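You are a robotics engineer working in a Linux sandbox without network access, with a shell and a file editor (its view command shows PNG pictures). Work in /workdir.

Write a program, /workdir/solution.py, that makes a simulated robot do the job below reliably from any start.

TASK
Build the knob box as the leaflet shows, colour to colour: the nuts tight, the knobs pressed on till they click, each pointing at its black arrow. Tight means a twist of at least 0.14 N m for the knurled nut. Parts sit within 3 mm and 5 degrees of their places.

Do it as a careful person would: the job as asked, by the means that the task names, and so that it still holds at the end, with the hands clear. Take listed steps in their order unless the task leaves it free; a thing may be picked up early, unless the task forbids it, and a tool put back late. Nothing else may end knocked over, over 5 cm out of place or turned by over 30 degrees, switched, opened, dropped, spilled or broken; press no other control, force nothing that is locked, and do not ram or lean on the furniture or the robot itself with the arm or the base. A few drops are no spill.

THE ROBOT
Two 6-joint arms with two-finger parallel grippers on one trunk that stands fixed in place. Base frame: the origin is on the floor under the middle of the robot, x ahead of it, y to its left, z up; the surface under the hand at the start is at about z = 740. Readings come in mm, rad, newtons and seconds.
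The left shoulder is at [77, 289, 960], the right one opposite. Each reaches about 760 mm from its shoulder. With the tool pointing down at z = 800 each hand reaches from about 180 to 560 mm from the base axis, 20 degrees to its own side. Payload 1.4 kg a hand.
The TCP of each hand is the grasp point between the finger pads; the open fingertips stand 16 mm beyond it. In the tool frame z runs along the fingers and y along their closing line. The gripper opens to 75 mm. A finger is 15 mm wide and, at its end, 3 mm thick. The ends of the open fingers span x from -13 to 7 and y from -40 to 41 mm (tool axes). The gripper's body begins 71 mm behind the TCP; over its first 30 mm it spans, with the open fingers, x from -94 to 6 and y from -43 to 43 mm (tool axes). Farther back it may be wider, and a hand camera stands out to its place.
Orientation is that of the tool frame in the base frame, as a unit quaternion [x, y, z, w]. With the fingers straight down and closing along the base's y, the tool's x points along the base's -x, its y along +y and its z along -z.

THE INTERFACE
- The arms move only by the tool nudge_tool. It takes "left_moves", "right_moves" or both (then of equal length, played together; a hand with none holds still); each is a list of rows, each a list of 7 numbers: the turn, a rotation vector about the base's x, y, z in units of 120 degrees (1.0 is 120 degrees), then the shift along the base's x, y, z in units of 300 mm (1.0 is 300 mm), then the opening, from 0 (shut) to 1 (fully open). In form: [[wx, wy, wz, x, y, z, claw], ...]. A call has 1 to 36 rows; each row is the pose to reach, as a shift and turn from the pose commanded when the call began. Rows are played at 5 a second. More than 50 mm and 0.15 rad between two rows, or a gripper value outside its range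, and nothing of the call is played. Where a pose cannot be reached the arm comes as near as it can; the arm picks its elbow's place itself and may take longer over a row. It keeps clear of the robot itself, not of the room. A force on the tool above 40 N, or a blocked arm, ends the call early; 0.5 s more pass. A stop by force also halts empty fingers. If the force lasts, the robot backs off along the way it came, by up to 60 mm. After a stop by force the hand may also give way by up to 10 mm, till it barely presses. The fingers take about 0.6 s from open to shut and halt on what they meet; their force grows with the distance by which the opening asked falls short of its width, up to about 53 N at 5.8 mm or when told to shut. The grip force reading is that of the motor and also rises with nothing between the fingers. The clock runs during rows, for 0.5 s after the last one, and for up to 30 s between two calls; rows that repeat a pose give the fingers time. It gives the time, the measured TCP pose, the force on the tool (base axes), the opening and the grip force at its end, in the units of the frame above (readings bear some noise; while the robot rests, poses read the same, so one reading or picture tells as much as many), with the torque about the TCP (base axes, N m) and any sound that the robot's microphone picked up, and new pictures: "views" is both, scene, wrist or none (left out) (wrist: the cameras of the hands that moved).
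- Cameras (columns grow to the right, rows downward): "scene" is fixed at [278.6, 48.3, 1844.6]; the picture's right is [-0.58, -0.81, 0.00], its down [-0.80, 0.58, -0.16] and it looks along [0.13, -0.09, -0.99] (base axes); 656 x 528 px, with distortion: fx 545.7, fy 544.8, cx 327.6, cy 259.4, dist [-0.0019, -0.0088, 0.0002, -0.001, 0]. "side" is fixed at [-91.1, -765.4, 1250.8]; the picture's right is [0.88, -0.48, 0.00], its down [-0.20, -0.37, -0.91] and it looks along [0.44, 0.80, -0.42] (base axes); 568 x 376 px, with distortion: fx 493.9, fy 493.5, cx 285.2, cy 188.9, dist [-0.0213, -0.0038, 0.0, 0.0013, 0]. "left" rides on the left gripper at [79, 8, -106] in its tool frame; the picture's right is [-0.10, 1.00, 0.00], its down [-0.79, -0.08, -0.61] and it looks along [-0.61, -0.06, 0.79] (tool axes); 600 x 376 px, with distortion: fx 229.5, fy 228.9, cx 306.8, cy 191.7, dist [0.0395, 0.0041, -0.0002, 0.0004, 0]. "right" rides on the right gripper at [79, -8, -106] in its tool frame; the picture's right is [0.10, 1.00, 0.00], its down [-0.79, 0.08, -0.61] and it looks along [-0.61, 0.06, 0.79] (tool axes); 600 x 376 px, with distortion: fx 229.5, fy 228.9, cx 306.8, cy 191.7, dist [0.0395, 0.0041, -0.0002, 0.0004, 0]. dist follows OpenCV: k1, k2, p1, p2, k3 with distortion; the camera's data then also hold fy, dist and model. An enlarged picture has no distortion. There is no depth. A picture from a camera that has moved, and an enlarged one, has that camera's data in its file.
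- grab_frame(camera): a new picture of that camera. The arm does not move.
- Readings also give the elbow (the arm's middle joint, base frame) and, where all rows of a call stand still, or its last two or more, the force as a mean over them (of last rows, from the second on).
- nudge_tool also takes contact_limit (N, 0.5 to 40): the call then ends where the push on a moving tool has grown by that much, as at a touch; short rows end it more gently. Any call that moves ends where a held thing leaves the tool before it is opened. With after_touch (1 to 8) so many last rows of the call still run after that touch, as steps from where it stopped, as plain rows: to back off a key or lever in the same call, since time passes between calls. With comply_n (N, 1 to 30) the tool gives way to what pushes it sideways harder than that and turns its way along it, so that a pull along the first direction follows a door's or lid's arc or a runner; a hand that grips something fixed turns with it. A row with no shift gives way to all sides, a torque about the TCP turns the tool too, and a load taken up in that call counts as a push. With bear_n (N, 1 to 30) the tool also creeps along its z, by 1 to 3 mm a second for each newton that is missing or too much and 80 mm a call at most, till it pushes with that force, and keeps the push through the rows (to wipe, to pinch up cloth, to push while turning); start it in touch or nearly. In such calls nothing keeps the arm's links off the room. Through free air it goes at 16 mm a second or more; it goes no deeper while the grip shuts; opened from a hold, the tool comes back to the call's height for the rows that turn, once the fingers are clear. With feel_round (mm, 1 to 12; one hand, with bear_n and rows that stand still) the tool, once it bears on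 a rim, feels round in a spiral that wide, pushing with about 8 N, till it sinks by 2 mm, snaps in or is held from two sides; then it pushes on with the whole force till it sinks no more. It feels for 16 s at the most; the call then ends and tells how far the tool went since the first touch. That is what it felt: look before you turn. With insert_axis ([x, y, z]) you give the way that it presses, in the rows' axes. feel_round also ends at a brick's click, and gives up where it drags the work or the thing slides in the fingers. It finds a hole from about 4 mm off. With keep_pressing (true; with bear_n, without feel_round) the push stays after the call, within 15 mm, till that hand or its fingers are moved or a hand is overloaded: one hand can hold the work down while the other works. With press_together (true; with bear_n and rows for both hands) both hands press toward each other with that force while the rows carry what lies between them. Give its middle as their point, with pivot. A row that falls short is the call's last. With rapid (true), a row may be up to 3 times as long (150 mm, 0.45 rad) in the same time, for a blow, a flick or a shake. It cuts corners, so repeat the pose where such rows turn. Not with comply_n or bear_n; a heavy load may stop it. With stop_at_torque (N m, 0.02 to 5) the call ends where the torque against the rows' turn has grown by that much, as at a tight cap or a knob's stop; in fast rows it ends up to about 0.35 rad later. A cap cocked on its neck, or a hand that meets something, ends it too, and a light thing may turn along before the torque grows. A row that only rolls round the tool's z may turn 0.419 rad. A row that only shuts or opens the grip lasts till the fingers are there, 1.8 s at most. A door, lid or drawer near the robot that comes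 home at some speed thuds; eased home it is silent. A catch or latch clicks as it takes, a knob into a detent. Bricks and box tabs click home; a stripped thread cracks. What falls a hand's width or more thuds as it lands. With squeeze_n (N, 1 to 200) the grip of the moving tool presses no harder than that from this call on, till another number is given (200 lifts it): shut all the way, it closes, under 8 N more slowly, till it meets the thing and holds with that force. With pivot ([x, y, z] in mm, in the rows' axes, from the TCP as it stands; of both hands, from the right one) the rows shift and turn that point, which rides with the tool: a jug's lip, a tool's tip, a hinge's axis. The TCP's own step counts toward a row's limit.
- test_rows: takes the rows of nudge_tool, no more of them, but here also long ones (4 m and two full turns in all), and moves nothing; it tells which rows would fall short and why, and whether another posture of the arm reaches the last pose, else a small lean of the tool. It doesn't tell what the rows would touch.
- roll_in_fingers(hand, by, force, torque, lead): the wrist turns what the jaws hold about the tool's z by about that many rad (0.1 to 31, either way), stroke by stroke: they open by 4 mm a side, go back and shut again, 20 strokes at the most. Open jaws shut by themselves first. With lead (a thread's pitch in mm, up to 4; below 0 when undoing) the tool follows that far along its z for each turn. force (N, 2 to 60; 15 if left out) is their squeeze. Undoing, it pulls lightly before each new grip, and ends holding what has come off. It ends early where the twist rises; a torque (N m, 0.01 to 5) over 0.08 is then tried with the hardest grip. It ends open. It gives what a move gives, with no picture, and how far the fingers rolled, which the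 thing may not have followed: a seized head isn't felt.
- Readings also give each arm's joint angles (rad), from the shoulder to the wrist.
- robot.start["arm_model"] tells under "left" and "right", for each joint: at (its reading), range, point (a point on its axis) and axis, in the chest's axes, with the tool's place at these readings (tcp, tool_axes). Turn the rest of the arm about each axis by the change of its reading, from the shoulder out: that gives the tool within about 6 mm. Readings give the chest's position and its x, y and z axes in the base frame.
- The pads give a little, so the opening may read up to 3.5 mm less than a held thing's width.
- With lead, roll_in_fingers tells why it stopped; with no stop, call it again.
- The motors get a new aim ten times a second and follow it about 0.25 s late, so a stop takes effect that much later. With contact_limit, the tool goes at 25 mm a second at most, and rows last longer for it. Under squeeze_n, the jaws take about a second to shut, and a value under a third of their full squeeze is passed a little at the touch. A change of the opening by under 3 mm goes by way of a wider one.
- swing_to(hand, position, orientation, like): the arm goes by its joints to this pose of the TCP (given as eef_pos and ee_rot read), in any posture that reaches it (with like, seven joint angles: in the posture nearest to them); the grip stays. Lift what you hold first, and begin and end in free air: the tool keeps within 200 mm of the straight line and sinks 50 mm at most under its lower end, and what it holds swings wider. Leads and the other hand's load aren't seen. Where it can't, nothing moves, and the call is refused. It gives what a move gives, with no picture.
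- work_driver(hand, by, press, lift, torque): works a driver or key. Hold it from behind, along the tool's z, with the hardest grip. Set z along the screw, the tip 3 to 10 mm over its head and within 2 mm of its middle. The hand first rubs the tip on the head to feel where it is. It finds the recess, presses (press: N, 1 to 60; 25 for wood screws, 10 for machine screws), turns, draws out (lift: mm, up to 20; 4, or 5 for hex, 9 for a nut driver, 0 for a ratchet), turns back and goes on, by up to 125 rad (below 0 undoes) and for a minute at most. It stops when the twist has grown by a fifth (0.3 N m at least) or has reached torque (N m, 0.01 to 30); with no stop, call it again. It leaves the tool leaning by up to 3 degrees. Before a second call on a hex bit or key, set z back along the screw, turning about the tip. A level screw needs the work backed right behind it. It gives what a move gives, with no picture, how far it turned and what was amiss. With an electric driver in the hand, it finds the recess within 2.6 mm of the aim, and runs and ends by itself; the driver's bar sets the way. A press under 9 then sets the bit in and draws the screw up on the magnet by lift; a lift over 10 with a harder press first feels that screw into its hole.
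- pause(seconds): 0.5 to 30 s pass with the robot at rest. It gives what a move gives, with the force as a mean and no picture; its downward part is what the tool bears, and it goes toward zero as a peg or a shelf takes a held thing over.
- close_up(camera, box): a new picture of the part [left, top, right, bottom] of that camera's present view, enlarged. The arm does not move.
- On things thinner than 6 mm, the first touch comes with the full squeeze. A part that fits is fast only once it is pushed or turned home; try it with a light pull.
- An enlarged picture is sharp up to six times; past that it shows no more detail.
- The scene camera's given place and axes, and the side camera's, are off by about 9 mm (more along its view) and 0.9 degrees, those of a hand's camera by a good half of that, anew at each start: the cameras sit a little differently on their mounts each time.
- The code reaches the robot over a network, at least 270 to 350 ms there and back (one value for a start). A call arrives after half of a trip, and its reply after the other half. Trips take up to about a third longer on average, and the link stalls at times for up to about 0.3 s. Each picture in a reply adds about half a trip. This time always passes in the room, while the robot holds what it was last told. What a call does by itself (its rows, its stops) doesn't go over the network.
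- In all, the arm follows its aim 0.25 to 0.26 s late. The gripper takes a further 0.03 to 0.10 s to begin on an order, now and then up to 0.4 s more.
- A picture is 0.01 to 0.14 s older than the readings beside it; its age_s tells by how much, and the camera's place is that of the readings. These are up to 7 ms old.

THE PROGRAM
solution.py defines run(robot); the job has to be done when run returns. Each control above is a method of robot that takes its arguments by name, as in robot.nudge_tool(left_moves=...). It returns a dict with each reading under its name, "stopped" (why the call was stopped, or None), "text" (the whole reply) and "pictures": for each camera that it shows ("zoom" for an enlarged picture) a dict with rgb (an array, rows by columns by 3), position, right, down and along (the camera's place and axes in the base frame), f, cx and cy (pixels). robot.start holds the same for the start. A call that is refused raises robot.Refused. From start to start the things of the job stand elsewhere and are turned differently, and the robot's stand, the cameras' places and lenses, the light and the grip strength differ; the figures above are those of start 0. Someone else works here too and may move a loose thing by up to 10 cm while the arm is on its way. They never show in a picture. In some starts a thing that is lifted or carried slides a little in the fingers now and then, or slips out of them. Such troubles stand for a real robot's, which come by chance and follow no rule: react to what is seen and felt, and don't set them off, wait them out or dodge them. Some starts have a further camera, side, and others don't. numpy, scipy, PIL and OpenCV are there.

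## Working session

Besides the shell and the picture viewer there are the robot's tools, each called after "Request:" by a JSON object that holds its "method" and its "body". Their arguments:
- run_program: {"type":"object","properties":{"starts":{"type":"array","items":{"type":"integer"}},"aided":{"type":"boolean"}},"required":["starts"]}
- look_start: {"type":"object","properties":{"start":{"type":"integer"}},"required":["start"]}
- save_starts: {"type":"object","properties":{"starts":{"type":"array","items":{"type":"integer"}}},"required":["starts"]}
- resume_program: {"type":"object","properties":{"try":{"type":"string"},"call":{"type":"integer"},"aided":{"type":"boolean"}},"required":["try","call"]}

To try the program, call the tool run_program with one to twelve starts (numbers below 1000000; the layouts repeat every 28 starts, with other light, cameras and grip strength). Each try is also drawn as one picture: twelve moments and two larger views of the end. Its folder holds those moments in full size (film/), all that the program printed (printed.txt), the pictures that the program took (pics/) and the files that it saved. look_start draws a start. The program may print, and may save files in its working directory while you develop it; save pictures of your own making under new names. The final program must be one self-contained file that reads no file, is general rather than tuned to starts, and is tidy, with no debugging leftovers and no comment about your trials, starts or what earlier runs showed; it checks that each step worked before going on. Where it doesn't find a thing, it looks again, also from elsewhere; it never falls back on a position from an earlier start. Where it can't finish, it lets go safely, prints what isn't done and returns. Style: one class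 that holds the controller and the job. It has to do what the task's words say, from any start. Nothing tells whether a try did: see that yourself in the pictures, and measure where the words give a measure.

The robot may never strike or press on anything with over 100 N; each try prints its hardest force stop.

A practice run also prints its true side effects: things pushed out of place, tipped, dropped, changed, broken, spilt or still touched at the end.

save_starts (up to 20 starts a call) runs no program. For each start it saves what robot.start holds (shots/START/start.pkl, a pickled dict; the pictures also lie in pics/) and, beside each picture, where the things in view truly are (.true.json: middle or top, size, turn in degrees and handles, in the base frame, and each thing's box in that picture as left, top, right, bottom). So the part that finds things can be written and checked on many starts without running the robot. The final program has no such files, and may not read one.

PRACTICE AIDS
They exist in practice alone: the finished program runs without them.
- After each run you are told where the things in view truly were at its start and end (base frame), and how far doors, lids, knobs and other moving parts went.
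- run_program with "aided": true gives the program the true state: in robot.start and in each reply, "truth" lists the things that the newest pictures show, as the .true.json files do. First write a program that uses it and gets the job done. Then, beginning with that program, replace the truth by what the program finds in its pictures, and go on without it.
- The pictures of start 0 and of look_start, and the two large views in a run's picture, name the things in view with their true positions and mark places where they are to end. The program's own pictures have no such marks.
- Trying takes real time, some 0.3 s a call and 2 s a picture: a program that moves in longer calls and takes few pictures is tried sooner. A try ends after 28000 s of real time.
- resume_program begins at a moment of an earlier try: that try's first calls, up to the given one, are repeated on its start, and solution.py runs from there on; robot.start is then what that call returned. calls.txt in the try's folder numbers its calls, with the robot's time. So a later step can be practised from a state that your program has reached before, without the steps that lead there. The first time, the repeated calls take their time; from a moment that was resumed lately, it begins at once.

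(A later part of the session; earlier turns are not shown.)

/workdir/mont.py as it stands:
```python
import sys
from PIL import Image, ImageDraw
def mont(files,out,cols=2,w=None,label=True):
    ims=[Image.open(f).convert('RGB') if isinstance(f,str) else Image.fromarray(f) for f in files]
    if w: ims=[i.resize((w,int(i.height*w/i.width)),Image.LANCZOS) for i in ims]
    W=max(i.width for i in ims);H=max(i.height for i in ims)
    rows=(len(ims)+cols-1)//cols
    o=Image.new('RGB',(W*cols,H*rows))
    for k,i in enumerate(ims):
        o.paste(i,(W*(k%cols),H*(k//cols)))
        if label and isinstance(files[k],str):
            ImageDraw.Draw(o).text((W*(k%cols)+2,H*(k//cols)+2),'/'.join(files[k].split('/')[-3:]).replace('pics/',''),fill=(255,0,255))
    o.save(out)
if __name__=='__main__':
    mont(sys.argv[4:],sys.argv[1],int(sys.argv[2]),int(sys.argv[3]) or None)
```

Request:
{"method": "run_program", "body": {"starts": [3,11,15,6], "aided": true}}

```text
start 3: the program ran to its end; ended at 843 s after 535 calls; force stops 0; side effects: none; picture: runs/028_start3/film.png
truly, at the start (base frame, mm): knob box case middle [342.0, -25.0, 752.0], turned -90.0 degrees; red potentiometer middle [642.0, 73.0, 769.0], turned -60.0 degrees; yellow potentiometer middle [593.0, 223.0, 769.0], turned -163.0 degrees; green potentiometer middle [391.0, 209.0, 765.0], turned 110.0 degrees; blue potentiometer middle [602.0, 280.0, 769.0], turned 44.0 degrees; front panel middle [543.0, -35.0, 758.0], turned -90.0 degrees; knurled nut middle [450.0, 208.0, 753.0], turned 33.0 degrees; red knob middle [524.0, -288.0, 758.0], turned -121.0 degrees; knurled nut middle [526.0, 294.0, 753.0], turned 37.0 degrees; yellow knob middle [313.0, -181.0, 749.0],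 turned -134.0 degrees; knurled nut middle [466.0, -325.0, 753.0], turned 87.0 degrees; green knob middle [394.0, -214.0, 753.0], turned 95.0 degrees; knurled nut middle [519.0, -352.0, 753.0], turned 59.0 degrees; blue knob middle [503.0, -197.0, 758.0], turned -110.0 degrees; knob project board middle [555.0, -35.0, 748.0], turned -90.0 degrees
truly, at the end (base frame, mm): knob box case middle [342.0, -25.0, 752.0], turned -90.0 degrees; red potentiometer middle [340.0, 59.0, 768.0], turned -90.0 degrees; yellow potentiometer middle [340.0, 3.0, 768.0], turned -90.0 degrees; green potentiometer middle [340.0, -53.0, 768.0], turned -90.0 degrees; blue potentiometer middle [341.0, -109.0, 768.0], turned -91.0 degrees; front panel middle [543.0, -35.0, 758.0], turned -90.0 degrees; knurled nut middle [450.0, 208.0, 753.0], turned 33.0 degrees; red knob middle [335.0, -239.0, 749.0], turned -150.0 degrees; knurled nut middle [526.0, 294.0, 753.0], turned 37.0 degrees; yellow knob middle [313.0, -181.0, 749.0], turned -134.0 degrees; knurled nut middle [466.0, -325.0, 753.0], turned 87.0 degrees; green knob middle [275.0, -239.0, 749.0], turned 90.0 degrees; knurled nut middle [519.0, -352.0, 753.0], turned 59.0 degrees; blue knob middle [336.0, -299.0, 749.0], turned -90.0 degrees; blue wiping cloth middle [525.0, -538.0, 754.0], its own corners [[651.0, -649.0, 741.0], [653.0, -458.0, 741.0], [401.0, -447.0, 741.0], [395.0, -606.0, 741.0]], 45% lying open
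Mishap: dropped
Mishap: no hand can get at the green knob
Mishap: dropped
Mishap: dropped
Mishap: dropped
Mishap: dropped
Mishap: the fingers shut to 22.5 mm on the blue pot
Mishap: the fingers shut to 0.0 mm on the blue pot
The box is built.

start 11: the program ran to its end; ended at 3004 s after 1990 calls; force stops 0; side effects: none; picture: runs/028_start11/film.png
truly, at the start (base frame, mm): knob box case middle [405.0, 50.0, 756.0], turned 158.0 degrees; red potentiometer middle [634.0, 344.0, 769.0], turned 64.0 degrees; yellow potentiometer middle [484.0, 378.0, 765.0], turned 128.0 degrees; green potentiometer middle [492.0, -45.0, 769.0], turned -88.0 degrees; blue potentiometer middle [694.0, 137.0, 769.0], turned -101.0 degrees; front panel middle [593.0, 15.0, 758.0], turned -90.0 degrees; knurled nut middle [465.0, 302.0, 753.0], turned 8.0 degrees; red knob middle [595.0, -172.0, 758.0], turned -163.0 degrees; knurled nut middle [625.0, 276.0, 753.0], turned 0.0 degrees; yellow knob middle [446.0, -124.0, 754.0], turned -14.0 degrees; knurled nut middle [352.0, -238.0, 744.0], turned -179.0 degrees; green knob middle [432.0, -224.0, 752.0], turned 98.0 degrees; knurled nut middle [534.0, -291.0, 753.0], turned -31.0 degrees; blue knob middle [553.0, -147.0, 758.0], turned -110.0 degrees; blue wiping cloth middle [575.0, -488.0, 754.0], its own corners [[701.0, -599.0, 741.0], [703.0, -408.0, 741.0], [451.0, -397.0, 741.0], [445.0, -556.0, 741.0]], 45% lying open
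truly, at the end (base frame, mm): knob box case middle [347.0, -4.0, 752.0], turned -91.0 degrees; red potentiometer middle [329.0, 85.0, 766.0], turned 27.0 degrees; yellow potentiometer middle [346.0, 25.0, 768.0], turned -90.0 degrees; green potentiometer middle [330.0, -31.0, 764.0], turned -91.0 degrees; blue potentiometer middle [543.0, 55.0, 769.0], turned -175.0 degrees; front panel middle [592.0, 15.0, 758.0], turned -95.0 degrees; knurled nut middle [465.0, 302.0, 753.0], turned 8.0 degrees; red knob middle [297.0, -199.0, 749.0], turned 116.0 degrees; knurled nut middle [625.0, 276.0, 753.0], turned 0.0 degrees; yellow knob middle [446.0, -124.0, 754.0], turned -14.0 degrees; knurled nut middle [352.0, -238.0, 744.0], turned -179.0 degrees; green knob middle [335.0, 217.0, 749.0], turned 0.0 degrees; knurled nut middle [534.0, -291.0, 753.0], turned -31.0 degrees; blue knob middle [291.0, -260.0, 749.0], turned -60.0 degrees; blue wiping cloth middle [575.0, -488.0, 754.0], its own corners [[701.0, -599.0, 741.0], [703.0, -408.0, 741.0], [451.0, -397.0, 741.0], [445.0, -556.0, 741.0]], 45% lying open
Mishap: the case is not where it was
Mishap: dropped
Mishap: the fingers shut to 0.0 mm on the red knob
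Mishap: green knob not upright
Mishap: the way is out of the left reach
Mishap: stopped in row 11 (left hand): the held thing left the tool; the commanded pose is now the measured one
Mishap: dropped
Mishap: dropped
Mishap: no hand can get at the red pot
Mishap: no hand can get at the red pot
Mishap: no hand can get at the red pot
Mishap: dropped
Mishap: no hand can get at the green pot
Mishap: no hand can get at the green pot
Mishap: no hand can get at the green pot
Mishap: dropped
Mishap: the blue pot is not seen in its place
Mishap: the blue pot is not seen in its place
Mishap: the blue pot is not seen in its place
Mishap: the panel is not where it was
Mishap: the panel does not go down
Mishap: stopped in row 1 (left hand): the held thing left the tool; the commanded pose is now the measured one
Mishap: the panel does not go down
Not done: fitting the panel, fitting the red nut, tightening the red nut, fitting the yellow nut, tightening the yellow nut, fitting the green nut, tightening the green nut, fitting the blue nut, tightening the blue nut, fitting the red knob, fitting the yellow knob, fitting the green knob, fitting the blue knob

start 15: the program ran to its end; ended at 1027 s after 744 calls; force stops 0; side effects: none; picture: runs/028_start15/film.png
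truly, at the start (base frame, mm): knob box case middle [500.0, 15.0, 761.0], turned -90.0 degrees; red potentiometer middle [503.0, 206.0, 769.0], turned -15.0 degrees; yellow potentiometer middle [609.0, 255.0, 769.0], turned -51.0 degrees; green potentiometer middle [305.0, 124.0, 760.0], turned -104.0 degrees; blue potentiometer middle [686.0, 114.0, 769.0], turned 85.0 degrees; front panel middle [593.0, 15.0, 758.0], turned -90.0 degrees; knurled nut middle [444.0, 349.0, 750.0], turned -83.0 degrees; red knob middle [542.0, -258.0, 758.0], turned 174.0 degrees; knurled nut middle [531.0, 352.0, 753.0], turned 7.0 degrees; yellow knob middle [386.0, -105.0, 749.0], turned 2.0 degrees; knurled nut middle [471.0, -283.0, 753.0], turned -107.0 degrees; green knob middle [367.0, -193.0, 749.0], turned -167.0 degrees; knurled nut middle [567.0, -303.0, 753.0], turned 96.0 degrees; blue knob middle [599.0, -182.0, 758.0], turned -129.0 degrees; knob project board middle [605.0, 15.0, 748.0], turned -90.0 degrees
truly, at the end (base frame, mm): knob box case middle [351.0, 6.0, 752.0], turned -90.0 degrees; red potentiometer middle [350.0, 90.0, 768.0], turned -91.0 degrees; yellow potentiometer middle [350.0, 34.0, 768.0], turned -91.0 degrees; green potentiometer middle [350.0, -22.0, 768.0], turned -91.0 degrees; blue potentiometer middle [349.0, -78.0, 768.0], turned -90.0 degrees; front panel middle [593.0, 15.0, 758.0], turned -90.0 degrees; knurled nut middle [262.0, 2.0, 744.0], turned 141.0 degrees; red knob middle [303.0, -178.0, 749.0], turned 90.0 degrees; knurled nut middle [531.0, 352.0, 753.0], turned 7.0 degrees; yellow knob middle [315.0, -240.0, 749.0], turned 0.0 degrees; knurled nut middle [471.0, -283.0, 753.0], turned -107.0 degrees; green knob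 middle [367.0, -193.0, 749.0], turned -167.0 degrees; knurled nut middle [567.0, -303.0, 753.0], turned 96.0 degrees; blue knob middle [383.0, -259.0, 749.0], turned -90.0 degrees; blue wiping cloth middle [575.0, -488.0, 754.0], its own corners [[701.0, -599.0, 741.0], [703.0, -408.0, 741.0], [451.0, -397.0, 741.0], [445.0, -555.0, 741.0]], 45% lying open
Mishap: dropped
Mishap: dropped
Mishap: the red knob is not where it was
Mishap: dropped
Mishap: dropped
Mishap: dropped
The box is built.

start 6: the program ran to its end; ended at 1062 s after 817 calls; force stops 0; side effects: none; picture: runs/028_start6/film.png
truly, at the start (base frame, mm): knob box case middle [412.0, -1.0, 756.0], turned 66.0 degrees; red potentiometer middle [281.0, 209.0, 760.0], turned -5.0 degrees; yellow potentiometer middle [371.0, 173.0, 760.0], turned -54.0 degrees; green potentiometer middle [528.0, -100.0, 769.0], turned -109.0 degrees; blue potentiometer middle [517.0, 360.0, 769.0], turned 143.0 degrees; front panel middle [593.0, 15.0, 758.0], turned -90.0 degrees; knurled nut middle [460.0, 262.0, 753.0], turned -145.0 degrees; red knob middle [541.0, -278.0, 758.0], turned -84.0 degrees; knurled nut middle [525.0, 270.0, 753.0], turned 3.0 degrees; yellow knob middle [479.0, -150.0, 758.0], turned -44.0 degrees; knurled nut middle [422.0, -305.0, 744.0], turned 144.0 degrees; green knob middle [374.0, -151.0, 749.0], turned 147.0 degrees; knurled nut middle [562.0, -320.0, 753.0], turned 149.0 degrees; blue knob middle [528.0, -147.0, 758.0], turned 48.0 degrees; knob project board middle [605.0, 15.0, 748.0], turned -90.0 degrees
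truly, at the end (base frame, mm): knob box case middle [350.0, 3.0, 752.0], turned -89.0 degrees; red potentiometer middle [348.0, 87.0, 768.0], turned -89.0 degrees; yellow potentiometer middle [348.0, 31.0, 768.0], turned -90.0 degrees; green potentiometer middle [358.0, -13.0, 767.0], turned -89.0 degrees; blue potentiometer middle [349.0, -81.0, 768.0], turned -89.0 degrees; front panel middle [593.0, 15.0, 758.0], turned -90.0 degrees; knurled nut middle [460.0, 262.0, 753.0], turned -145.0 degrees; red knob middle [343.0, -217.0, 749.0], turned -59.0 degrees; knurled nut middle [525.0, 270.0, 753.0], turned 3.0 degrees; yellow knob middle [479.0, -150.0, 758.0], turned -44.0 degrees; knurled nut middle [422.0, -305.0, 744.0], turned 144.0 degrees; green knob middle [374.0, -151.0, 749.0], turned 147.0 degrees; knurled nut middle [562.0, -320.0, 753.0], turned 149.0 degrees; blue knob middle [282.0, -219.0, 749.0], turned 91.0 degrees; blue wiping cloth middle [575.0, -488.0, 754.0], its own corners [[701.0, -599.0, 741.0], [703.0, -408.0, 741.0], [451.0, -397.0, 741.0], [445.0, -556.0, 741.0]], 45% lying open
Mishap: dropped
Mishap: dropped
Mishap: dropped
Mishap: dropped
Mishap: the green pot is not seen in its place
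Mishap: the green pot is not seen in its place
Mishap: the green pot is not seen in its place
Mishap: dropped
The box is built.
```

```bash
cd /workdir; for s in 3 11 15 6; do echo == $s; ./lg 028_start$s 230 | grep -E "STEP|DROPPED|CHECK|PRINT|Trace|Error|NOTE|plan.*lean (6|7|8|9|1.|2.|3.)0 " | uniq; done
```

```text
== 3
[0 0] STEP find_board 
[8 5] CHECK 8 calls 
[10 14] STEP calibrate panel
[39 96] STEP survey_all 
[53 96] CHECK 14 calls ok green pot [391.0, 209.0, 765.0] t26; ok green knob [394.0, -214.0, 753.0] t27
[54 114] STEP prepare_case 
[71 169] STEP stand_up red knob
[78 185] DROPPED red knob row 16 of 18 [331.1, -236.1, 779.1]
[79 186] PRINT Mishap: dropped
[205 295] CHECK 124 calls BAD green potentiometer [391.0, 209.0, 765.0] t26 off 999; BAD green knob [394.0, -214.0, 753.0] t27 off 422 t173
[222 378] STEP stand_up green knob
[222 378] PRINT Mishap: no hand can get at the green knob
[237 378] CHECK 15 calls ok green pot [391.0, 209.0, 765.0] t26; ok green knob [394.0, -214.0, 753.0] t27
[252 420] STEP stand_up blue knob
[258 435] DROPPED blue knob row 13 of 16 [329.3, -301.5, 781.5]
[259 436] PRINT Mishap: dropped
[275 440] CHECK 14 calls ok green pot [391.0, 209.0, 765.0] t26
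[290 480] STEP mount red pot
[303 502] DROPPED red pot row 7 of 20 [517.8, 19.4, 875.5]
[304 503] PRINT Mishap: dropped
[320 508] CHECK 14 calls ok green pot [391.0, 209.0, 765.0] t26
[349 572] STEP mount yellow pot
[379 613] STEP mount green pot
[389 632] DROPPED green pot row 14 of 36 [372.2, 98.4, 852.9]
[390 633] PRINT Mishap: dropped
[405 638] CHECK 13 calls ok green pot [394.0, 121.0, 766.0] t24
[431 689] STEP mount blue pot
[444 710] DROPPED blue pot row 6 of 28 [560.1, 151.6, 848.9]
[445 711] PRINT Mishap: dropped
[459 716] CHECK 12 calls ok blue pot [563.0, 250.0, 761.0] t90
[459 716] plan blue pot left lean 320 w 9 final True [330. 220. 745.9] yaw-29.5 tilt30.0
[461 734] plan blue pot left lean 320 w 9 final True [330. 220. 745.9] yaw-29.8 tilt30.0
[470 745] PRINT Mishap: the fingers shut to 22.5 mm on the blue pot
[486 754] CHECK 12 calls ok blue pot [565.0, 250.0, 761.0] t90
[486 754] plan blue pot left lean 320 w 9 final True [330. 220. 745.9] yaw-28.8 tilt30.0
[488 771] plan blue pot left lean 320 w 9 final True [330. 220. 745.9] yaw-29.1 tilt30.0
[496 782] PRINT Mishap: the fingers shut to 0.0 mm on the blue pot
[509 787] CHECK 12 calls 
[534 837] STEP withdraw 
[535 842] PRINT The box is built.
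== 11
[0 0] STEP find_board 
[7 4] CHECK 7 calls 
[9 13] STEP calibrate panel
[38 98] STEP survey_all 
[95 138] CHECK 57 calls ok yellow pot [484.0, 378.0, 765.0] t21; BAD yellow knob [446.0, -124.0, 754.0] t33 off 6 t169; ok green knob [432.0, -224.0, 752.0] t90
[96 164] STEP prepare_case 
[99 170] PRINT Mishap: the case is not where it was
[160 216] CHECK 60 calls ok yellow pot [484.0, 378.0, 765.0] t21; ok yellow knob [446.0, -124.0, 754.0] t33; ok green knob [432.0, -224.0, 752.0] t90
[196 328] STEP stand_up red knob
[202 344] DROPPED red knob row 15 of 20 [286.2, -205.3, 786.8]
[203 346] PRINT Mishap: dropped
[271 391] CHECK 66 calls ok yellow pot [484.0, 378.0, 765.0] t21; ok red knob [305.0, -142.0, 749.0] t180; ok yellow knob [446.0, -124.0, 754.0] t33; ok green knob [432.0, -224.0, 752.0] t90
[271 391] plan red knob right lean 170 w 24 final False [250. 0. 758.1] yaw-100.5 tilt118.0
[274 427] plan red knob right lean 160 w 24 final False [290. -200. 758.1] yaw-120.6 tilt118.0
[276 431] plan red knob right lean 160 w 24 final False [290. -200. 758.1] yaw-105.5 tilt118.0
[281 439] PRINT Mishap: the fingers shut to 0.0 mm on the red knob
[346 489] CHECK 64 calls ok yellow pot [484.0, 378.0, 765.0] t21; ok red knob [305.0, -142.0, 749.0] t180; ok yellow knob [446.0, -124.0, 754.0] t33; ok green knob [432.0, -224.0, 752.0] t90
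[346 489] plan red knob right lean 180 w 24 final False [290. -200. 758.1] yaw2.5 tilt118.0
[349 520] plan red knob right lean 230 w 24 final False [290. -200. 758.1] yaw-39.6 tilt118.0
[351 528] plan red knob right lean 230 w 24 final False [290. -200. 758.1] yaw26.0 tilt118.0
[353 532] plan red knob right lean 230 w 24 final False [290. -200. 758.1] yaw-123.7 tilt118.0
[367 554] plan red knob right lean 260 w 24 final False [290. -200. 751.7] yaw116.3 tilt90.0
[370 559] plan red knob right lean 300 w 24 final True [290. -200. 745.9] yaw108.9 tilt30.0
[372 562] plan red knob right lean 300 w 24 final True [290. -200. 745.9] yaw109.1 tilt30.0
[387 589] STEP stand_up green knob
[387 589] plan green knob right lean 80 w 24 final True [250. 0. 745.8] yaw159.5 tilt30.0
[389 592] plan green knob right lean 80 w 24 final True [250. 0. 745.9] yaw-0.6 tilt30.0
[400 616] PRINT Mishap: green knob not upright
[458 659] CHECK 58 calls ok yellow pot [484.0, 378.0, 765.0] t21; ok yellow knob [446.0, -124.0, 754.0] t33; ok green knob [251.0, -6.0, 749.0] t180
[458 659] plan green knob left lean 170 w 24 final False [330. 220. 758.] yaw-139.6 tilt118.0
[461 686] plan green knob left lean 170 w 24 final False [330. 220. 758.] yaw-143.2 tilt118.0
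[467 698] PRINT Mishap: the way is out of the left reach
[469 703] NOTE nudge_tool ['stopped in row 11 (left hand): the held thing left the tool; the commanded pose is now the measured one']
[470 704] PRINT Mishap: stopped in row 11 (left hand): the held thing left the tool; the commanded pose is now the measured one
[554 749] CHECK 82 calls ok yellow pot [484.0, 378.0, 765.0] t21; BAD knurled nut [465.0, 302.0, 753.0] t0 off 16 t2; ok yellow knob [446.0, -124.0, 754.0] t33
[571 815] STEP stand_up blue knob
[581 835] DROPPED blue knob row 16 of 25 [293.9, -259.3, 835.8]
[582 836] PRINT Mishap: dropped
[641 879] CHECK 57 calls ok yellow pot [484.0, 378.0, 765.0] t21; ok yellow knob [446.0, -124.0, 754.0] t33
[657 926] STEP mount red pot
[669 950] DROPPED red pot row 27 of 32 [352.2, 76.5, 821.4]
[670 952] PRINT Mishap: dropped
[734 1002] CHECK 62 calls ok red pot [328.0, 85.0, 766.0] t86; ok yellow pot [484.0, 378.0, 765.0] t21; ok yellow knob [446.0, -124.0, 754.0] t33
[734 1002] PRINT Mishap: no hand can get at the red pot
[796 1077] CHECK 60 calls ok red pot [328.0, 85.0, 766.0] t86; ok yellow pot [484.0, 378.0, 765.0] t21; ok yellow knob [446.0, -124.0, 754.0] t33
[796 1077] PRINT Mishap: no hand can get at the red pot
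[858 1147] CHECK 60 calls ok red pot [328.0, 85.0, 766.0] t86; ok yellow pot [484.0, 378.0, 765.0] t21; ok yellow knob [446.0, -124.0, 754.0] t33
[858 1147] PRINT Mishap: no hand can get at the red pot
[858 1147] STEP mount yellow pot
[888 1217] STEP mount green pot
[899 1241] DROPPED green pot row 9 of 13 [348.8, -35.1, 808.2]
[900 1242] PRINT Mishap: dropped
[1002 1286] CHECK 100 calls ok red pot [328.0, 85.0, 766.0] t86; ok green pot [326.0, -35.0, 767.0] t90; ok yellow knob [446.0, -124.0, 754.0] t33
[1002 1286] PRINT Mishap: no hand can get at the green pot
[1104 1406] CHECK 100 calls ok red pot [328.0, 85.0, 766.0] t86; ok green pot [326.0, -35.0, 767.0] t90; ok yellow knob [446.0, -124.0, 754.0] t33
[1104 1406] PRINT Mishap: no hand can get at the green pot
[1186 1528] CHECK 80 calls ok red pot [328.0, 85.0, 766.0] t86; ok green pot [326.0, -35.0, 767.0] t90; ok yellow knob [446.0, -124.0, 754.0] t33
[1186 1528] PRINT Mishap: no hand can get at the green pot
[1186 1528] STEP mount blue pot
[1201 1603] DROPPED blue pot row 10 of 24 [447.8, -13.1, 858.9]
[1202 1604] PRINT Mishap: dropped
[1347 1797] CHECK 143 calls ok red pot [328.0, 85.0, 766.0] t86; ok green pot [326.0, -35.0, 767.0] t90; BAD blue potentiometer [596.0, 49.0, 780.0] t0 off 999; ok yellow knob [446.0, -124.0, 754.0] t33
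[1350 1862] PRINT Mishap: the blue pot is not seen in its place
[1489 2077] CHECK 138 calls ok red pot [328.0, 85.0, 766.0] t86; ok green pot [326.0, -35.0, 767.0] t90; BAD blue potentiometer [596.0, 49.0, 780.0] t0 off 999; ok yellow knob [446.0, -124.0, 754.0] t33; BAD knurled nut [352.0, -2
[1492 2139] PRINT Mishap: the blue pot is not seen in its place
[1632 2350] CHECK 139 calls ok red pot [328.0, 85.0, 766.0] t86; ok green pot [326.0, -35.0, 767.0] t90; BAD blue potentiometer [596.0, 49.0, 780.0] t0 off 999; ok yellow knob [446.0, -124.0, 754.0] t33
[1635 2419] PRINT Mishap: the blue pot is not seen in its place
[1635 2419] STEP mount panel
[1646 2447] PRINT Mishap: the panel is not where it was
[1786 2640] CHECK 139 calls ok red pot [328.0, 85.0, 766.0] t86; ok green pot [326.0, -35.0, 767.0] t90; BAD blue potentiometer [591.0, 54.0, 780.0] t0 off 999; BAD knurled nut [465.0, 302.0, 753.0] t0 off 157 t1; ok yellow knob [
[1836 2783] PRINT Mishap: the panel does not go down
[1847 2800] NOTE nudge_tool ['stopped in row 1 (left hand): the held thing left the tool; the commanded pose is now the measured one']
[1848 2801] PRINT Mishap: stopped in row 1 (left hand): the held thing left the tool; the commanded pose is now the measured one
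[1925 2847] CHECK 75 calls ok red pot [329.0, 85.0, 766.0] t86; ok green pot [328.0, -32.0, 764.0] t90; ok yellow knob [446.0, -124.0, 754.0] t33
[1974 2977] PRINT Mishap: the panel does not go down
[1974 2977] STEP withdraw 
[1990 3004] PRINT Not done: fitting the panel, fitting the red nut, tightening the red nut, fitting the yellow nut, tightening the yellow nut, fitting the green nut, tightening the green nut, fitting the blue nut, tightening the b
== 15
[0 0] STEP find_board 
[8 5] CHECK 8 calls 
[10 16] STEP calibrate panel
[39 100] STEP survey_all 
[95 131] CHECK 56 calls ok green nut [444.0, 349.0, 750.0] t90; BAD knurled nut [471.0, -283.0, 753.0] t0 off 16 t2; BAD knurled nut [567.0, -303.0, 753.0] t0 off 20 t2
[96 158] STEP prepare_case 
[107 178] DROPPED green pot row 10 of 13 [337.3, 216.1, 793.4]
[108 179] PRINT Mishap: dropped
[172 222] CHECK 57 calls ok green nut [444.0, 349.0, 750.0] t90
[238 381] STEP stand_up yellow nut
[238 381] plan yellow nut left lean 80 w 21 final True [290. -180. 745.2] yaw7.8 tilt30.0
[240 384] plan yellow nut left lean 80 w 21 final True [250. 0. 745.2] yaw7.2 tilt30.0
[253 411] STEP stand_up red knob
[259 428] DROPPED red knob row 18 of 22 [297.4, -177.5, 783.3]
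[260 429] PRINT Mishap: dropped
[318 464] CHECK 56 calls BAD knurled nut [262.0, 2.0, 744.0] t180 off 12 t1; BAD knurled nut [471.0, -283.0, 753.0] t0 off 79 t2; BAD knurled nut [567.0, -303.0, 753.0] t0 off 20 t2
[321 492] PRINT Mishap: the red knob is not where it was
[379 527] CHECK 57 calls BAD knurled nut [262.0, 2.0, 744.0] t180 off 12 t1; BAD knurled nut [471.0, -283.0, 753.0] t0 off 20 t2; BAD knurled nut [567.0, -303.0, 753.0] t0 off 22 t2
[398 581] STEP stand_up blue knob
[408 600] DROPPED blue knob row 9 of 17 [376.3, -259.9, 834.5]
[409 601] PRINT Mishap: dropped
[465 634] CHECK 54 calls BAD knurled nut [262.0, 2.0, 744.0] t180 off 12 t1; BAD knurled nut [471.0, -283.0, 753.0] t0 off 78 t2; BAD knurled nut [567.0, -303.0, 753.0] t0 off 21 t2
[487 691] STEP mount red pot
[497 710] DROPPED red pot row 5 of 20 [452.3, 144.6, 845.0]
[498 711] PRINT Mishap: dropped
[553 743] CHECK 53 calls BAD knurled nut [262.0, 2.0, 744.0] t180 off 12 t1; BAD knurled nut [471.0, -283.0, 753.0] t0 off 81 t2; BAD knurled nut [567.0, -303.0, 753.0] t0 off 18 t2
[581 807] STEP mount yellow pot
[611 850] STEP mount green pot
[641 892] STEP mount blue pot
[654 915] DROPPED blue pot row 8 of 21 [493.1, 202.0, 876.2]
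[655 916] PRINT Mishap: dropped
[712 949] CHECK 55 calls BAD knurled nut [262.0, 2.0, 744.0] t180 off 12 t1; BAD knurled nut [471.0, -283.0, 753.0] t0 off 18 t2; BAD knurled nut [567.0, -303.0, 753.0] t0 off 19 t2
[743 1021] STEP withdraw 
[744 1027] PRINT The box is built.
== 6
[0 0] STEP find_board 
[8 5] CHECK 8 calls 
[10 14] STEP calibrate panel
[39 102] STEP survey_all 
[55 102] CHECK 16 calls 
[56 123] STEP prepare_case 
[91 207] STEP stand_up red knob
[97 221] DROPPED red knob row 6 of 18 [425.4, -225.9, 838.9]
[98 222] PRINT Mishap: dropped
[116 226] CHECK 16 calls 
[131 269] STEP stand_up blue knob
[137 282] DROPPED blue knob row 6 of 28 [451.0, -143.2, 836.1]
[138 284] PRINT Mishap: dropped
[155 288] CHECK 15 calls 
[171 333] STEP mount red pot
[180 350] DROPPED red pot row 16 of 21 [354.5, 88.4, 818.9]
[181 351] PRINT Mishap: dropped
[209 356] CHECK 26 calls ok red pot [349.0, 89.0, 770.0] t40
[237 420] STEP mount yellow pot
[265 459] STEP mount green pot
[277 483] DROPPED green pot row 12 of 14 [353.7, -23.0, 806.9]
[278 484] PRINT Mishap: dropped
[398 568] CHECK 118 calls BAD green potentiometer [358.0, -13.0, 767.0] t73 off 999
[401 608] PRINT Mishap: the green pot is not seen in its place
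[525 688] CHECK 123 calls BAD green potentiometer [358.0, -13.0, 767.0] t73 off 999
[528 737] PRINT Mishap: the green pot is not seen in its place
[652 819] CHECK 123 calls BAD green potentiometer [358.0, -13.0, 767.0] t73 off 999
[655 867] PRINT Mishap: the green pot is not seen in its place
[655 867] STEP mount blue pot
[666 892] DROPPED blue pot row 13 of 36 [473.9, 190.3, 845.6]
[667 893] PRINT Mishap: dropped
[788 971] CHECK 119 calls BAD green potentiometer [358.0, -13.0, 767.0] t73 off 87 t52
[816 1056] STEP withdraw 
[817 1062] PRINT The box is built.
```

```bash
cd /workdir && ./lg 028_start3 330 | sed -n '/^\[459/,/^\[496/p' | grep -E "find|lower|grip"; ./lg 028_start11 230 | sed -n '/^\[271/,/^\[281/p;/^\[346/,/^\[400/p' | grep -E "find|lower|grip|settle" | cut -c1-200; echo; for s in 3 6 11 15; do ./lg 028_start$s | grep -A4 " pick " | grep find | awk '{for(i=1;i<=NF;i++) if($i=="d"){printf "%s %s %s] ", $(i+1),$(i+2),$(i+3)}}'; echo; done; ./lg 028_start15 | sed -n '/^\[318/,/^\[321/p' | cut -c1-200
```

```text
[461 734] find 0461_422 blue pot s0.81 m1.07 n271 d [-1.7 0.7 -4.2 0.6 0.1 0.3] [578.3 257.1 756.6] yaw0.2 tilt89.6 0.2s
[469 744] lower [-1.5 -0.8 1.5] (-2.5 1.2 z-3.1 F3) (-0.5 0.3 z-3.4 F3) (2.9 0.4 z-3.6 F2) (4.9 0.9 z-4.0 F2) (5.4 0.9 z-4.1 F2) (5.2 -1.2 z-4.2 F2) (5.1 1.0 z-4.4 F4) rot [-0. 1.6 -0.1]
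[470 745] grip left (0, 30) 22.5 F [0.4 0.1 4.2]
[472 748] grip left (40.5,) 40.5 F [0.6 0. 0.]
[488 771] find 0488_450 blue pot s0.82 m1.08 n271 d [-1.9 1. -4.3 0.5 0.2 0.2] [579.4 257.7 756.5] yaw0.9 tilt89.5 0.2s
[495 780] lower [-1.3 0. 0.9] (-1.9 0.1 z-2.9 F1) (0.3 -0.2 z-3.1 F2) (3.2 -0.6 z-3.3 F2) (3.4 -1.2 z-3.6 F3) (4.6 -0.4 z-3.8 F3) (4.8 -0.9 z-4.0 F4) rot [0.2 1.6 -0.1]
[496 782] grip left (0, 30) 0.0 F [-0.2 -0. 3.2]
[274 427] find 0274_532 red knob s0.68 m0.67 n110 d [7. -4.8 5.3 0.2 -0.4 1.5] [304.8 -140.1 763.5] yaw-77.0 tilt178.8 0.1s
[274 427] find 0274_533 red knob s0.68 m0.66 n110 d [0. -0. 0. -0. 0. 0.] [304.9 -140.1 763.6] yaw-165.6 tilt178.8 0.0s
[274 427] find 0274_534 red knob s0.66 m0.70 n99 d [10.2 -6.4 11.6 4.3 7.5 4.7] [308.1 -141.6 769.8] yaw-30.6 tilt170.0 0.1s
[274 427] find 0274_535 red knob s0.68 m0.68 n97 d [-0. -0.6 0.8 1.1 -0.2 -0.2] [308.1 -142.2 770.6] yaw-129.7 tilt169.6 0.0s
[274 427] find 0274_536 red knob s0.66 m0.67 n110 d [7.2 -8.8 22.7 44.4 164.5 37.6] [304.9 -140.1 763.7] yaw-77.5 tilt178.8 0.2s
[274 427] find 0274_537 red knob s0.67 m0.67 n110 d [0. -0. 0.1 0. 0. 0.] [304.9 -140.1 763.8] yaw-166.3 tilt178.8 0.0s
[276 431] find 0276_538 red knob s0.68 m1.00 n99 d [2.3 -0.6 4.1 -0.3 3.1 0.1] [310.4 -142.3 773.9] yaw-15.5 tilt167.3 0.1s
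[276 431] find 0276_539 red knob s0.64 m1.01 n97 d [0.7 -0.5 3.4 0.3 -0. -0.1] [311. -142.7 777.3] yaw-111.2 tilt167.3 0.0s
[280 437] settle [0.7 0.1 -0.4 -0.3 0.2 0.]
[281 439] grip right (0, 30) 0.0 F [-0.7 0.1 0.5]
[349 520] find 0349_715 red knob s0.71 m1.13 n112 d [4. -4.3 2.7 -3.7 -1.1 0.] [302.6 -139.2 761.] yaw-9.6 tilt177.7 0.1s
[349 520] find 0349_716 red knob s0.72 m1.12 n112 d [0. 0. -0. -0.1 0. 0.] [302.6 -139.2 761.] yaw-22.3 tilt177.6 0.0s
[351 528] find 0351_717 red knob s0.77 m1.17 n138 d [1.3 -4.1 -3.5 1.7 0.6 -1.3] [303.9 -143.3 757.6] yaw-79.3 tilt179.4 0.1s
[351 528] find 0351_718 red knob s0.77 m1.19 n136 d [-0. 0. 0. -0. -0.1 0.] [303.9 -143.3 757.6] yaw26.0 tilt179.4 0.0s
[353 532] find 0353_719 red knob s0.75 m1.18 n138 d [-0.8 1.4 0.9 0.4 -0.2 0.] [303. -142. 758.4] yaw52.2 tilt179.8 0.1s
[353 532] find 0353_720 red knob s0.76 m1.19 n137 d [-0.1 -0.3 0.1 -0. 0. -0.] [303. -142.2 758.5] yaw-93.7 tilt179.8 0.0s
[358 539] settle [1. 0. -0. -0.2 0.6 -0.1]
[359 541] grip right (0, 30) 23.1 F [0.2 -0.3 -0.2]
[361 546] find 0361_721 red knob s0.79 m0.89 n95 d [-0.2 -1.5 -0.5 0.1 1. -2.3] [288.4 -202.2 782.6] yaw-127.7 tilt117.4 0.1s
[361 546] find 0361_722 red knob s0.78 m0.90 n94 d [-0. 0. 0. -0. 0. 0.] [288.3 -202.2 782.6] yaw130.3 tilt117.4 0.0s
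[364 550] lower [-1.7 -1.3 3.] (-1.1 -1.3 z1.4 F2) (-1.1 -0.9 z1.1 F6) rot [0.3 -0.2 -0.1]
[366 553] grip right (40.9,) 40.9 F [-0.9 -0.5 0.5]
[370 559] find 0370_723 red knob s0.54 m0.96 n187 d [4.7 7.8 -2.6 -8.6 22.9 7.7] [294.7 -192.2 755.6] yaw-133.3 tilt97.1 0.1s
[370 559] find 0370_724 red knob s0.77 m1.08 n191 d [0.4 0.7 -1.6 -1.4 10.1 0.9] [295.1 -191.5 753.9] yaw-161.1 tilt90.0 0.0s
[372 562] find 0372_725 red knob s0.80 m1.06 n199 d [-0.1 -0.3 -0.6 0. 0.1 0.3] [295. -191.8 753.3] yaw-160.9 tilt90.0 0.1s
[372 562] find 0372_726 red knob s0.80 m1.06 n199 d [-0. 0. 0. -0. -0. 0.] [295. -191.8 753.3] yaw-160.9 tilt90.0 0.0s
[375 567] settle [0.2 -0.1 -0.3 -0. 0.6 -0.2]
[376 569] grip right (0, 30) 22.9 F [-0.5 0.1 0.3]
[378 575] find 0378_727 red knob s0.75 m0.98 n137 d [0.2 0.9 -0.8 0.1 -0.1 -0.2] [289.2 -200.1 770.2] yaw108.6 tilt29.9 0.1s
[378 575] find 0378_728 red knob s0.76 m0.98 n134 d [0. 0. -0. 0.1 -0. 0.] [289.2 -200.1 770.2] yaw108.6 tilt29.9 0.0s
[381 579] lower [-0.3 -0.1 2.6] (0.3 -0.3 z2.2 F3) (0.3 -0.0 z1.9 F4) rot [0. -0.3 0.1]
[383 582] grip right (40.9,) 40.9 F [-0.2 0.2 -0.]
[386 586] find 0386_729 red knob s0.95 m0.89 n200 d [6.3 1.2 18. 1.6 -2.7 7.1] [296.3 -198.8 758.] yaw116.2 tilt3.1 0.1s
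[386 586] find 0386_730 red knob s0.95 m0.89 n200 d [-0. -0.1 1.3 0. -0.2 -0.] [296.3 -198.9 759.2] yaw116.2 tilt3.3 0.0s
[389 592] find 0389_731 green knob s0.65 m0.95 n142 d [4.4 -10.2 2.1 0.2 -2.5 7.8] [420.4 -224.1 755.2] yaw77.4 tilt93.1 0.1s
[389 592] find 0389_732 green knob s0.66 m0.96 n140 d [-0. 0. 0. -0. 0. -0.] [420.4 -224.1 755.2] yaw-90.6 tilt93.1 0.0s
[390 596] settle [-0.4 -0. 0. -0.1 0.3 0.3]
[391 597] grip right (0, 30) 22.9 F [-0.8 -0.1 0.4]
[393 603] find 0393_733 green knob s0.57 m0.82 n82 d [0.1 3.2 -0.4 -0.2 -0.8 0.9] [248.7 0.8 769.] yaw0.3 tilt30.4 0.1s
[393 603] find 0393_734 green knob s0.56 m0.81 n84 d [-0.3 1. -0.2 -0.4 0. -0.3] [248.4 1.8 768.8] yaw159.0 tilt30.8 0.0s
[393 603] find 0393_735 green knob s0.57 m0.83 n82 d [-0.1 4. -0.5 -0.4 -0.9 0.5] [248.5 1.6 768.8] yaw-0.1 tilt30.7 0.2s
[393 603] find 0393_736 green knob s0.55 m0.81 n84 d [-0.1 0.1 -0. -0. -0. 0.] [248.4 1.7 768.8] yaw-174.1 tilt30.7 0.0s
[395 607] lower [-1.9 -2.8 0.7] (-2.2 -2.3 z-0.2 F5) rot [0.6 -0.4 0.2]
[397 609] grip right (40.9,) 40.9 F [0.2 0. -0.2]
[400 616] find 0400_737 green knob s0.47 m0.91 n204 d [-1.4 -11.6 28.4 1.5 -0.1 1.3] [248.6 -11.6 768.4] yaw0.7 tilt1.5 0.1s

[-1.3 -0.6 0.9] [0. 0. -0.] [-1.5 0.1 2.3] [-0. 0. 0.] [-0.5 -0.6 0.7] [-0. -0. -0.] [-2.2 0. 1.] [-0. 0. 0.] [-1.5 -1.9 2.1] [0. -0. -0.] [2.8 -1.4 -2.7] [0.8 -1.8 -3.1] [-0.4 -1.3 -4.9] [-1.5 2.3 -3.6] [-0.4 -0.3 -1.5] [-1.4 3.2 -3.9] [-1.7 0.7 -4.2] [-1.9 1. -4.3] [-1.1 1.8 -3.8] 
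[-2.2 -1.1 -1.4] [-3.5 1.1 0.5] [0. 0. -0.] [-1.9 -0.9 -0.4] [0. -0. -0.] [-1.4 0.6 0.1] [0. -0. -0.] [-2.2 -1.3 0.6] [-0. -0. 0.] [-1. 2.5 -2.9] [2.2 1.2 7.9] [-1.7 1. -1.4] [0.3 0.2 -2.1] [-2.2 3.1 -3.7] [-1.2 2.2 -2.9] 
[-0.7 23.3 -0.1] [-1.7 0.7 0.] [-0.5 -1.1 0.3] [-0. -0. 0.] [7. -4.8 5.3] [4. -4.3 2.7] [4.7 7.8 -2.6] [0.4 0.7 -1.6] [4.4 -10.2 2.1] [-0. 0. 0.] [-3.3 1.7 7.2] [-3.6 1.7 3.6] [-1.3 -0.3 0.1] [0. 0. 0.] [-3.9 -2.1 1.1] [0.2 2.2 -2.] [-2.7 2.4 -3.2] [0.2 1.1 -1.3] [1.2 0.1 -1.5] [20.8 -0.2 -3.1] [14.4 1.1 -2.4] [22.1 1.4 -2.3] [-3.3 3.4 0.1] 
[-1. -0.4 -0.5] [-0.8 -0.4 -0.6] [-2.7 0.1 3.6] [-1.1 -0.9 -2.2] [-7. 3.6 -0.7] [-3.8 -1.8 0.9] [-0. 0. -0.] [22.1 -17.5 12.8] [-3. -0.7 3.7] [-0.6 -0.7 -0.4] [0. 0. -0.] [-2.5 -1.8 0.9] [-1.1 1.7 -3.3] [-1.5 2.3 -3.6] [2.1 2.2 -2.8] [-0.7 1.4 -2.7] [3.5 -0.2 -1.] [2. 1.3 -1.8] 
[318 464] SURVEY case 341 7 y-90 t0; red pot 494 211 y-15 t1; yellow pot 602 259 y-51 t1; green pot 325 220 y-90 t0; blue pot 672 115 y85 t1; panel 583 16 y-90 t0; red nut 549 -293 y0 t2; yellow nut 3
[318 464] CHECK 56 calls BAD knurled nut [262.0, 2.0, 744.0] t180 off 12 t1; BAD knurled nut [471.0, -283.0, 753.0] t0 off 79 t2; BAD knurled nut [567.0, -303.0, 753.0] t0 off 20 t2
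[318 464] relocate red knob
[318 464] pick red knob 
[318 464] plan red knob right lean 0 w 24 final True [290. -180. 740.] yaw90.0 tilt0.0
[319 489] travel left [210. 330. 960.] miss [1.2 -1. 0.3 -0.4 -0.1 0.]
[320 492] travel right [291.3 -172.7 804.9] miss [0.4 0.4 -0.4 -0.1 -0.3 0.2]
[321 492] find 0321_420 red knob s0.08 m0.04 n147 d [22.1 -17.5 12.8 -1.7 -6.1 -87.1] [312.8 -190.3 753.2] yaw1.1 tilt4.0 0.1s
```

```bash
cd /workdir && python3 mont.py tmp/m.jpg 3 520 runs/028_start11/ov/0276_539.jpg runs/028_start11/ov/0353_720.jpg runs/028_start11/ov/0389_732.jpg runs/028_start11/ov/0372_726.jpg runs/028_start15/ov/0321_420.jpg runs/028_start11/ov/0400_737.jpg runs/028_start3/ov/0461_422.jpg $(ls runs/028_start6/ov/0400_*.jpg | head -1) $(ls runs/028_start11/ov/1349_*.jpg | head -1); ./lg 028_start15 | grep -E "^\[321" | cut -c1-150
```

```text
[321 492] find 0321_420 red knob s0.08 m0.04 n147 d [22.1 -17.5 12.8 -1.7 -6.1 -87.1] [312.8 -190.3 753.2] yaw1.1 tilt4.0 0.1s
[321 492] find 0321_421 red knob s0.12 m0.02 n90 d [23.1 25.8 13.4 -13.5 -11.3 -5.1] [313.8 -146.9 753.8] yaw82.9 tilt16.4 0.1s
[321 492] find 0321_422 red knob s0.03 m0.09 n87 d [16.2 17. 18.2 22.3 -81.7 -129.] [307.2 -151.9 759.4] yaw-149.5 tilt89.6 0.2s
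[321 492] ERR pick the red knob is not where it was
[321 492] PRINT Mishap: the red knob is not where it was
[321 492] withdraw 
```

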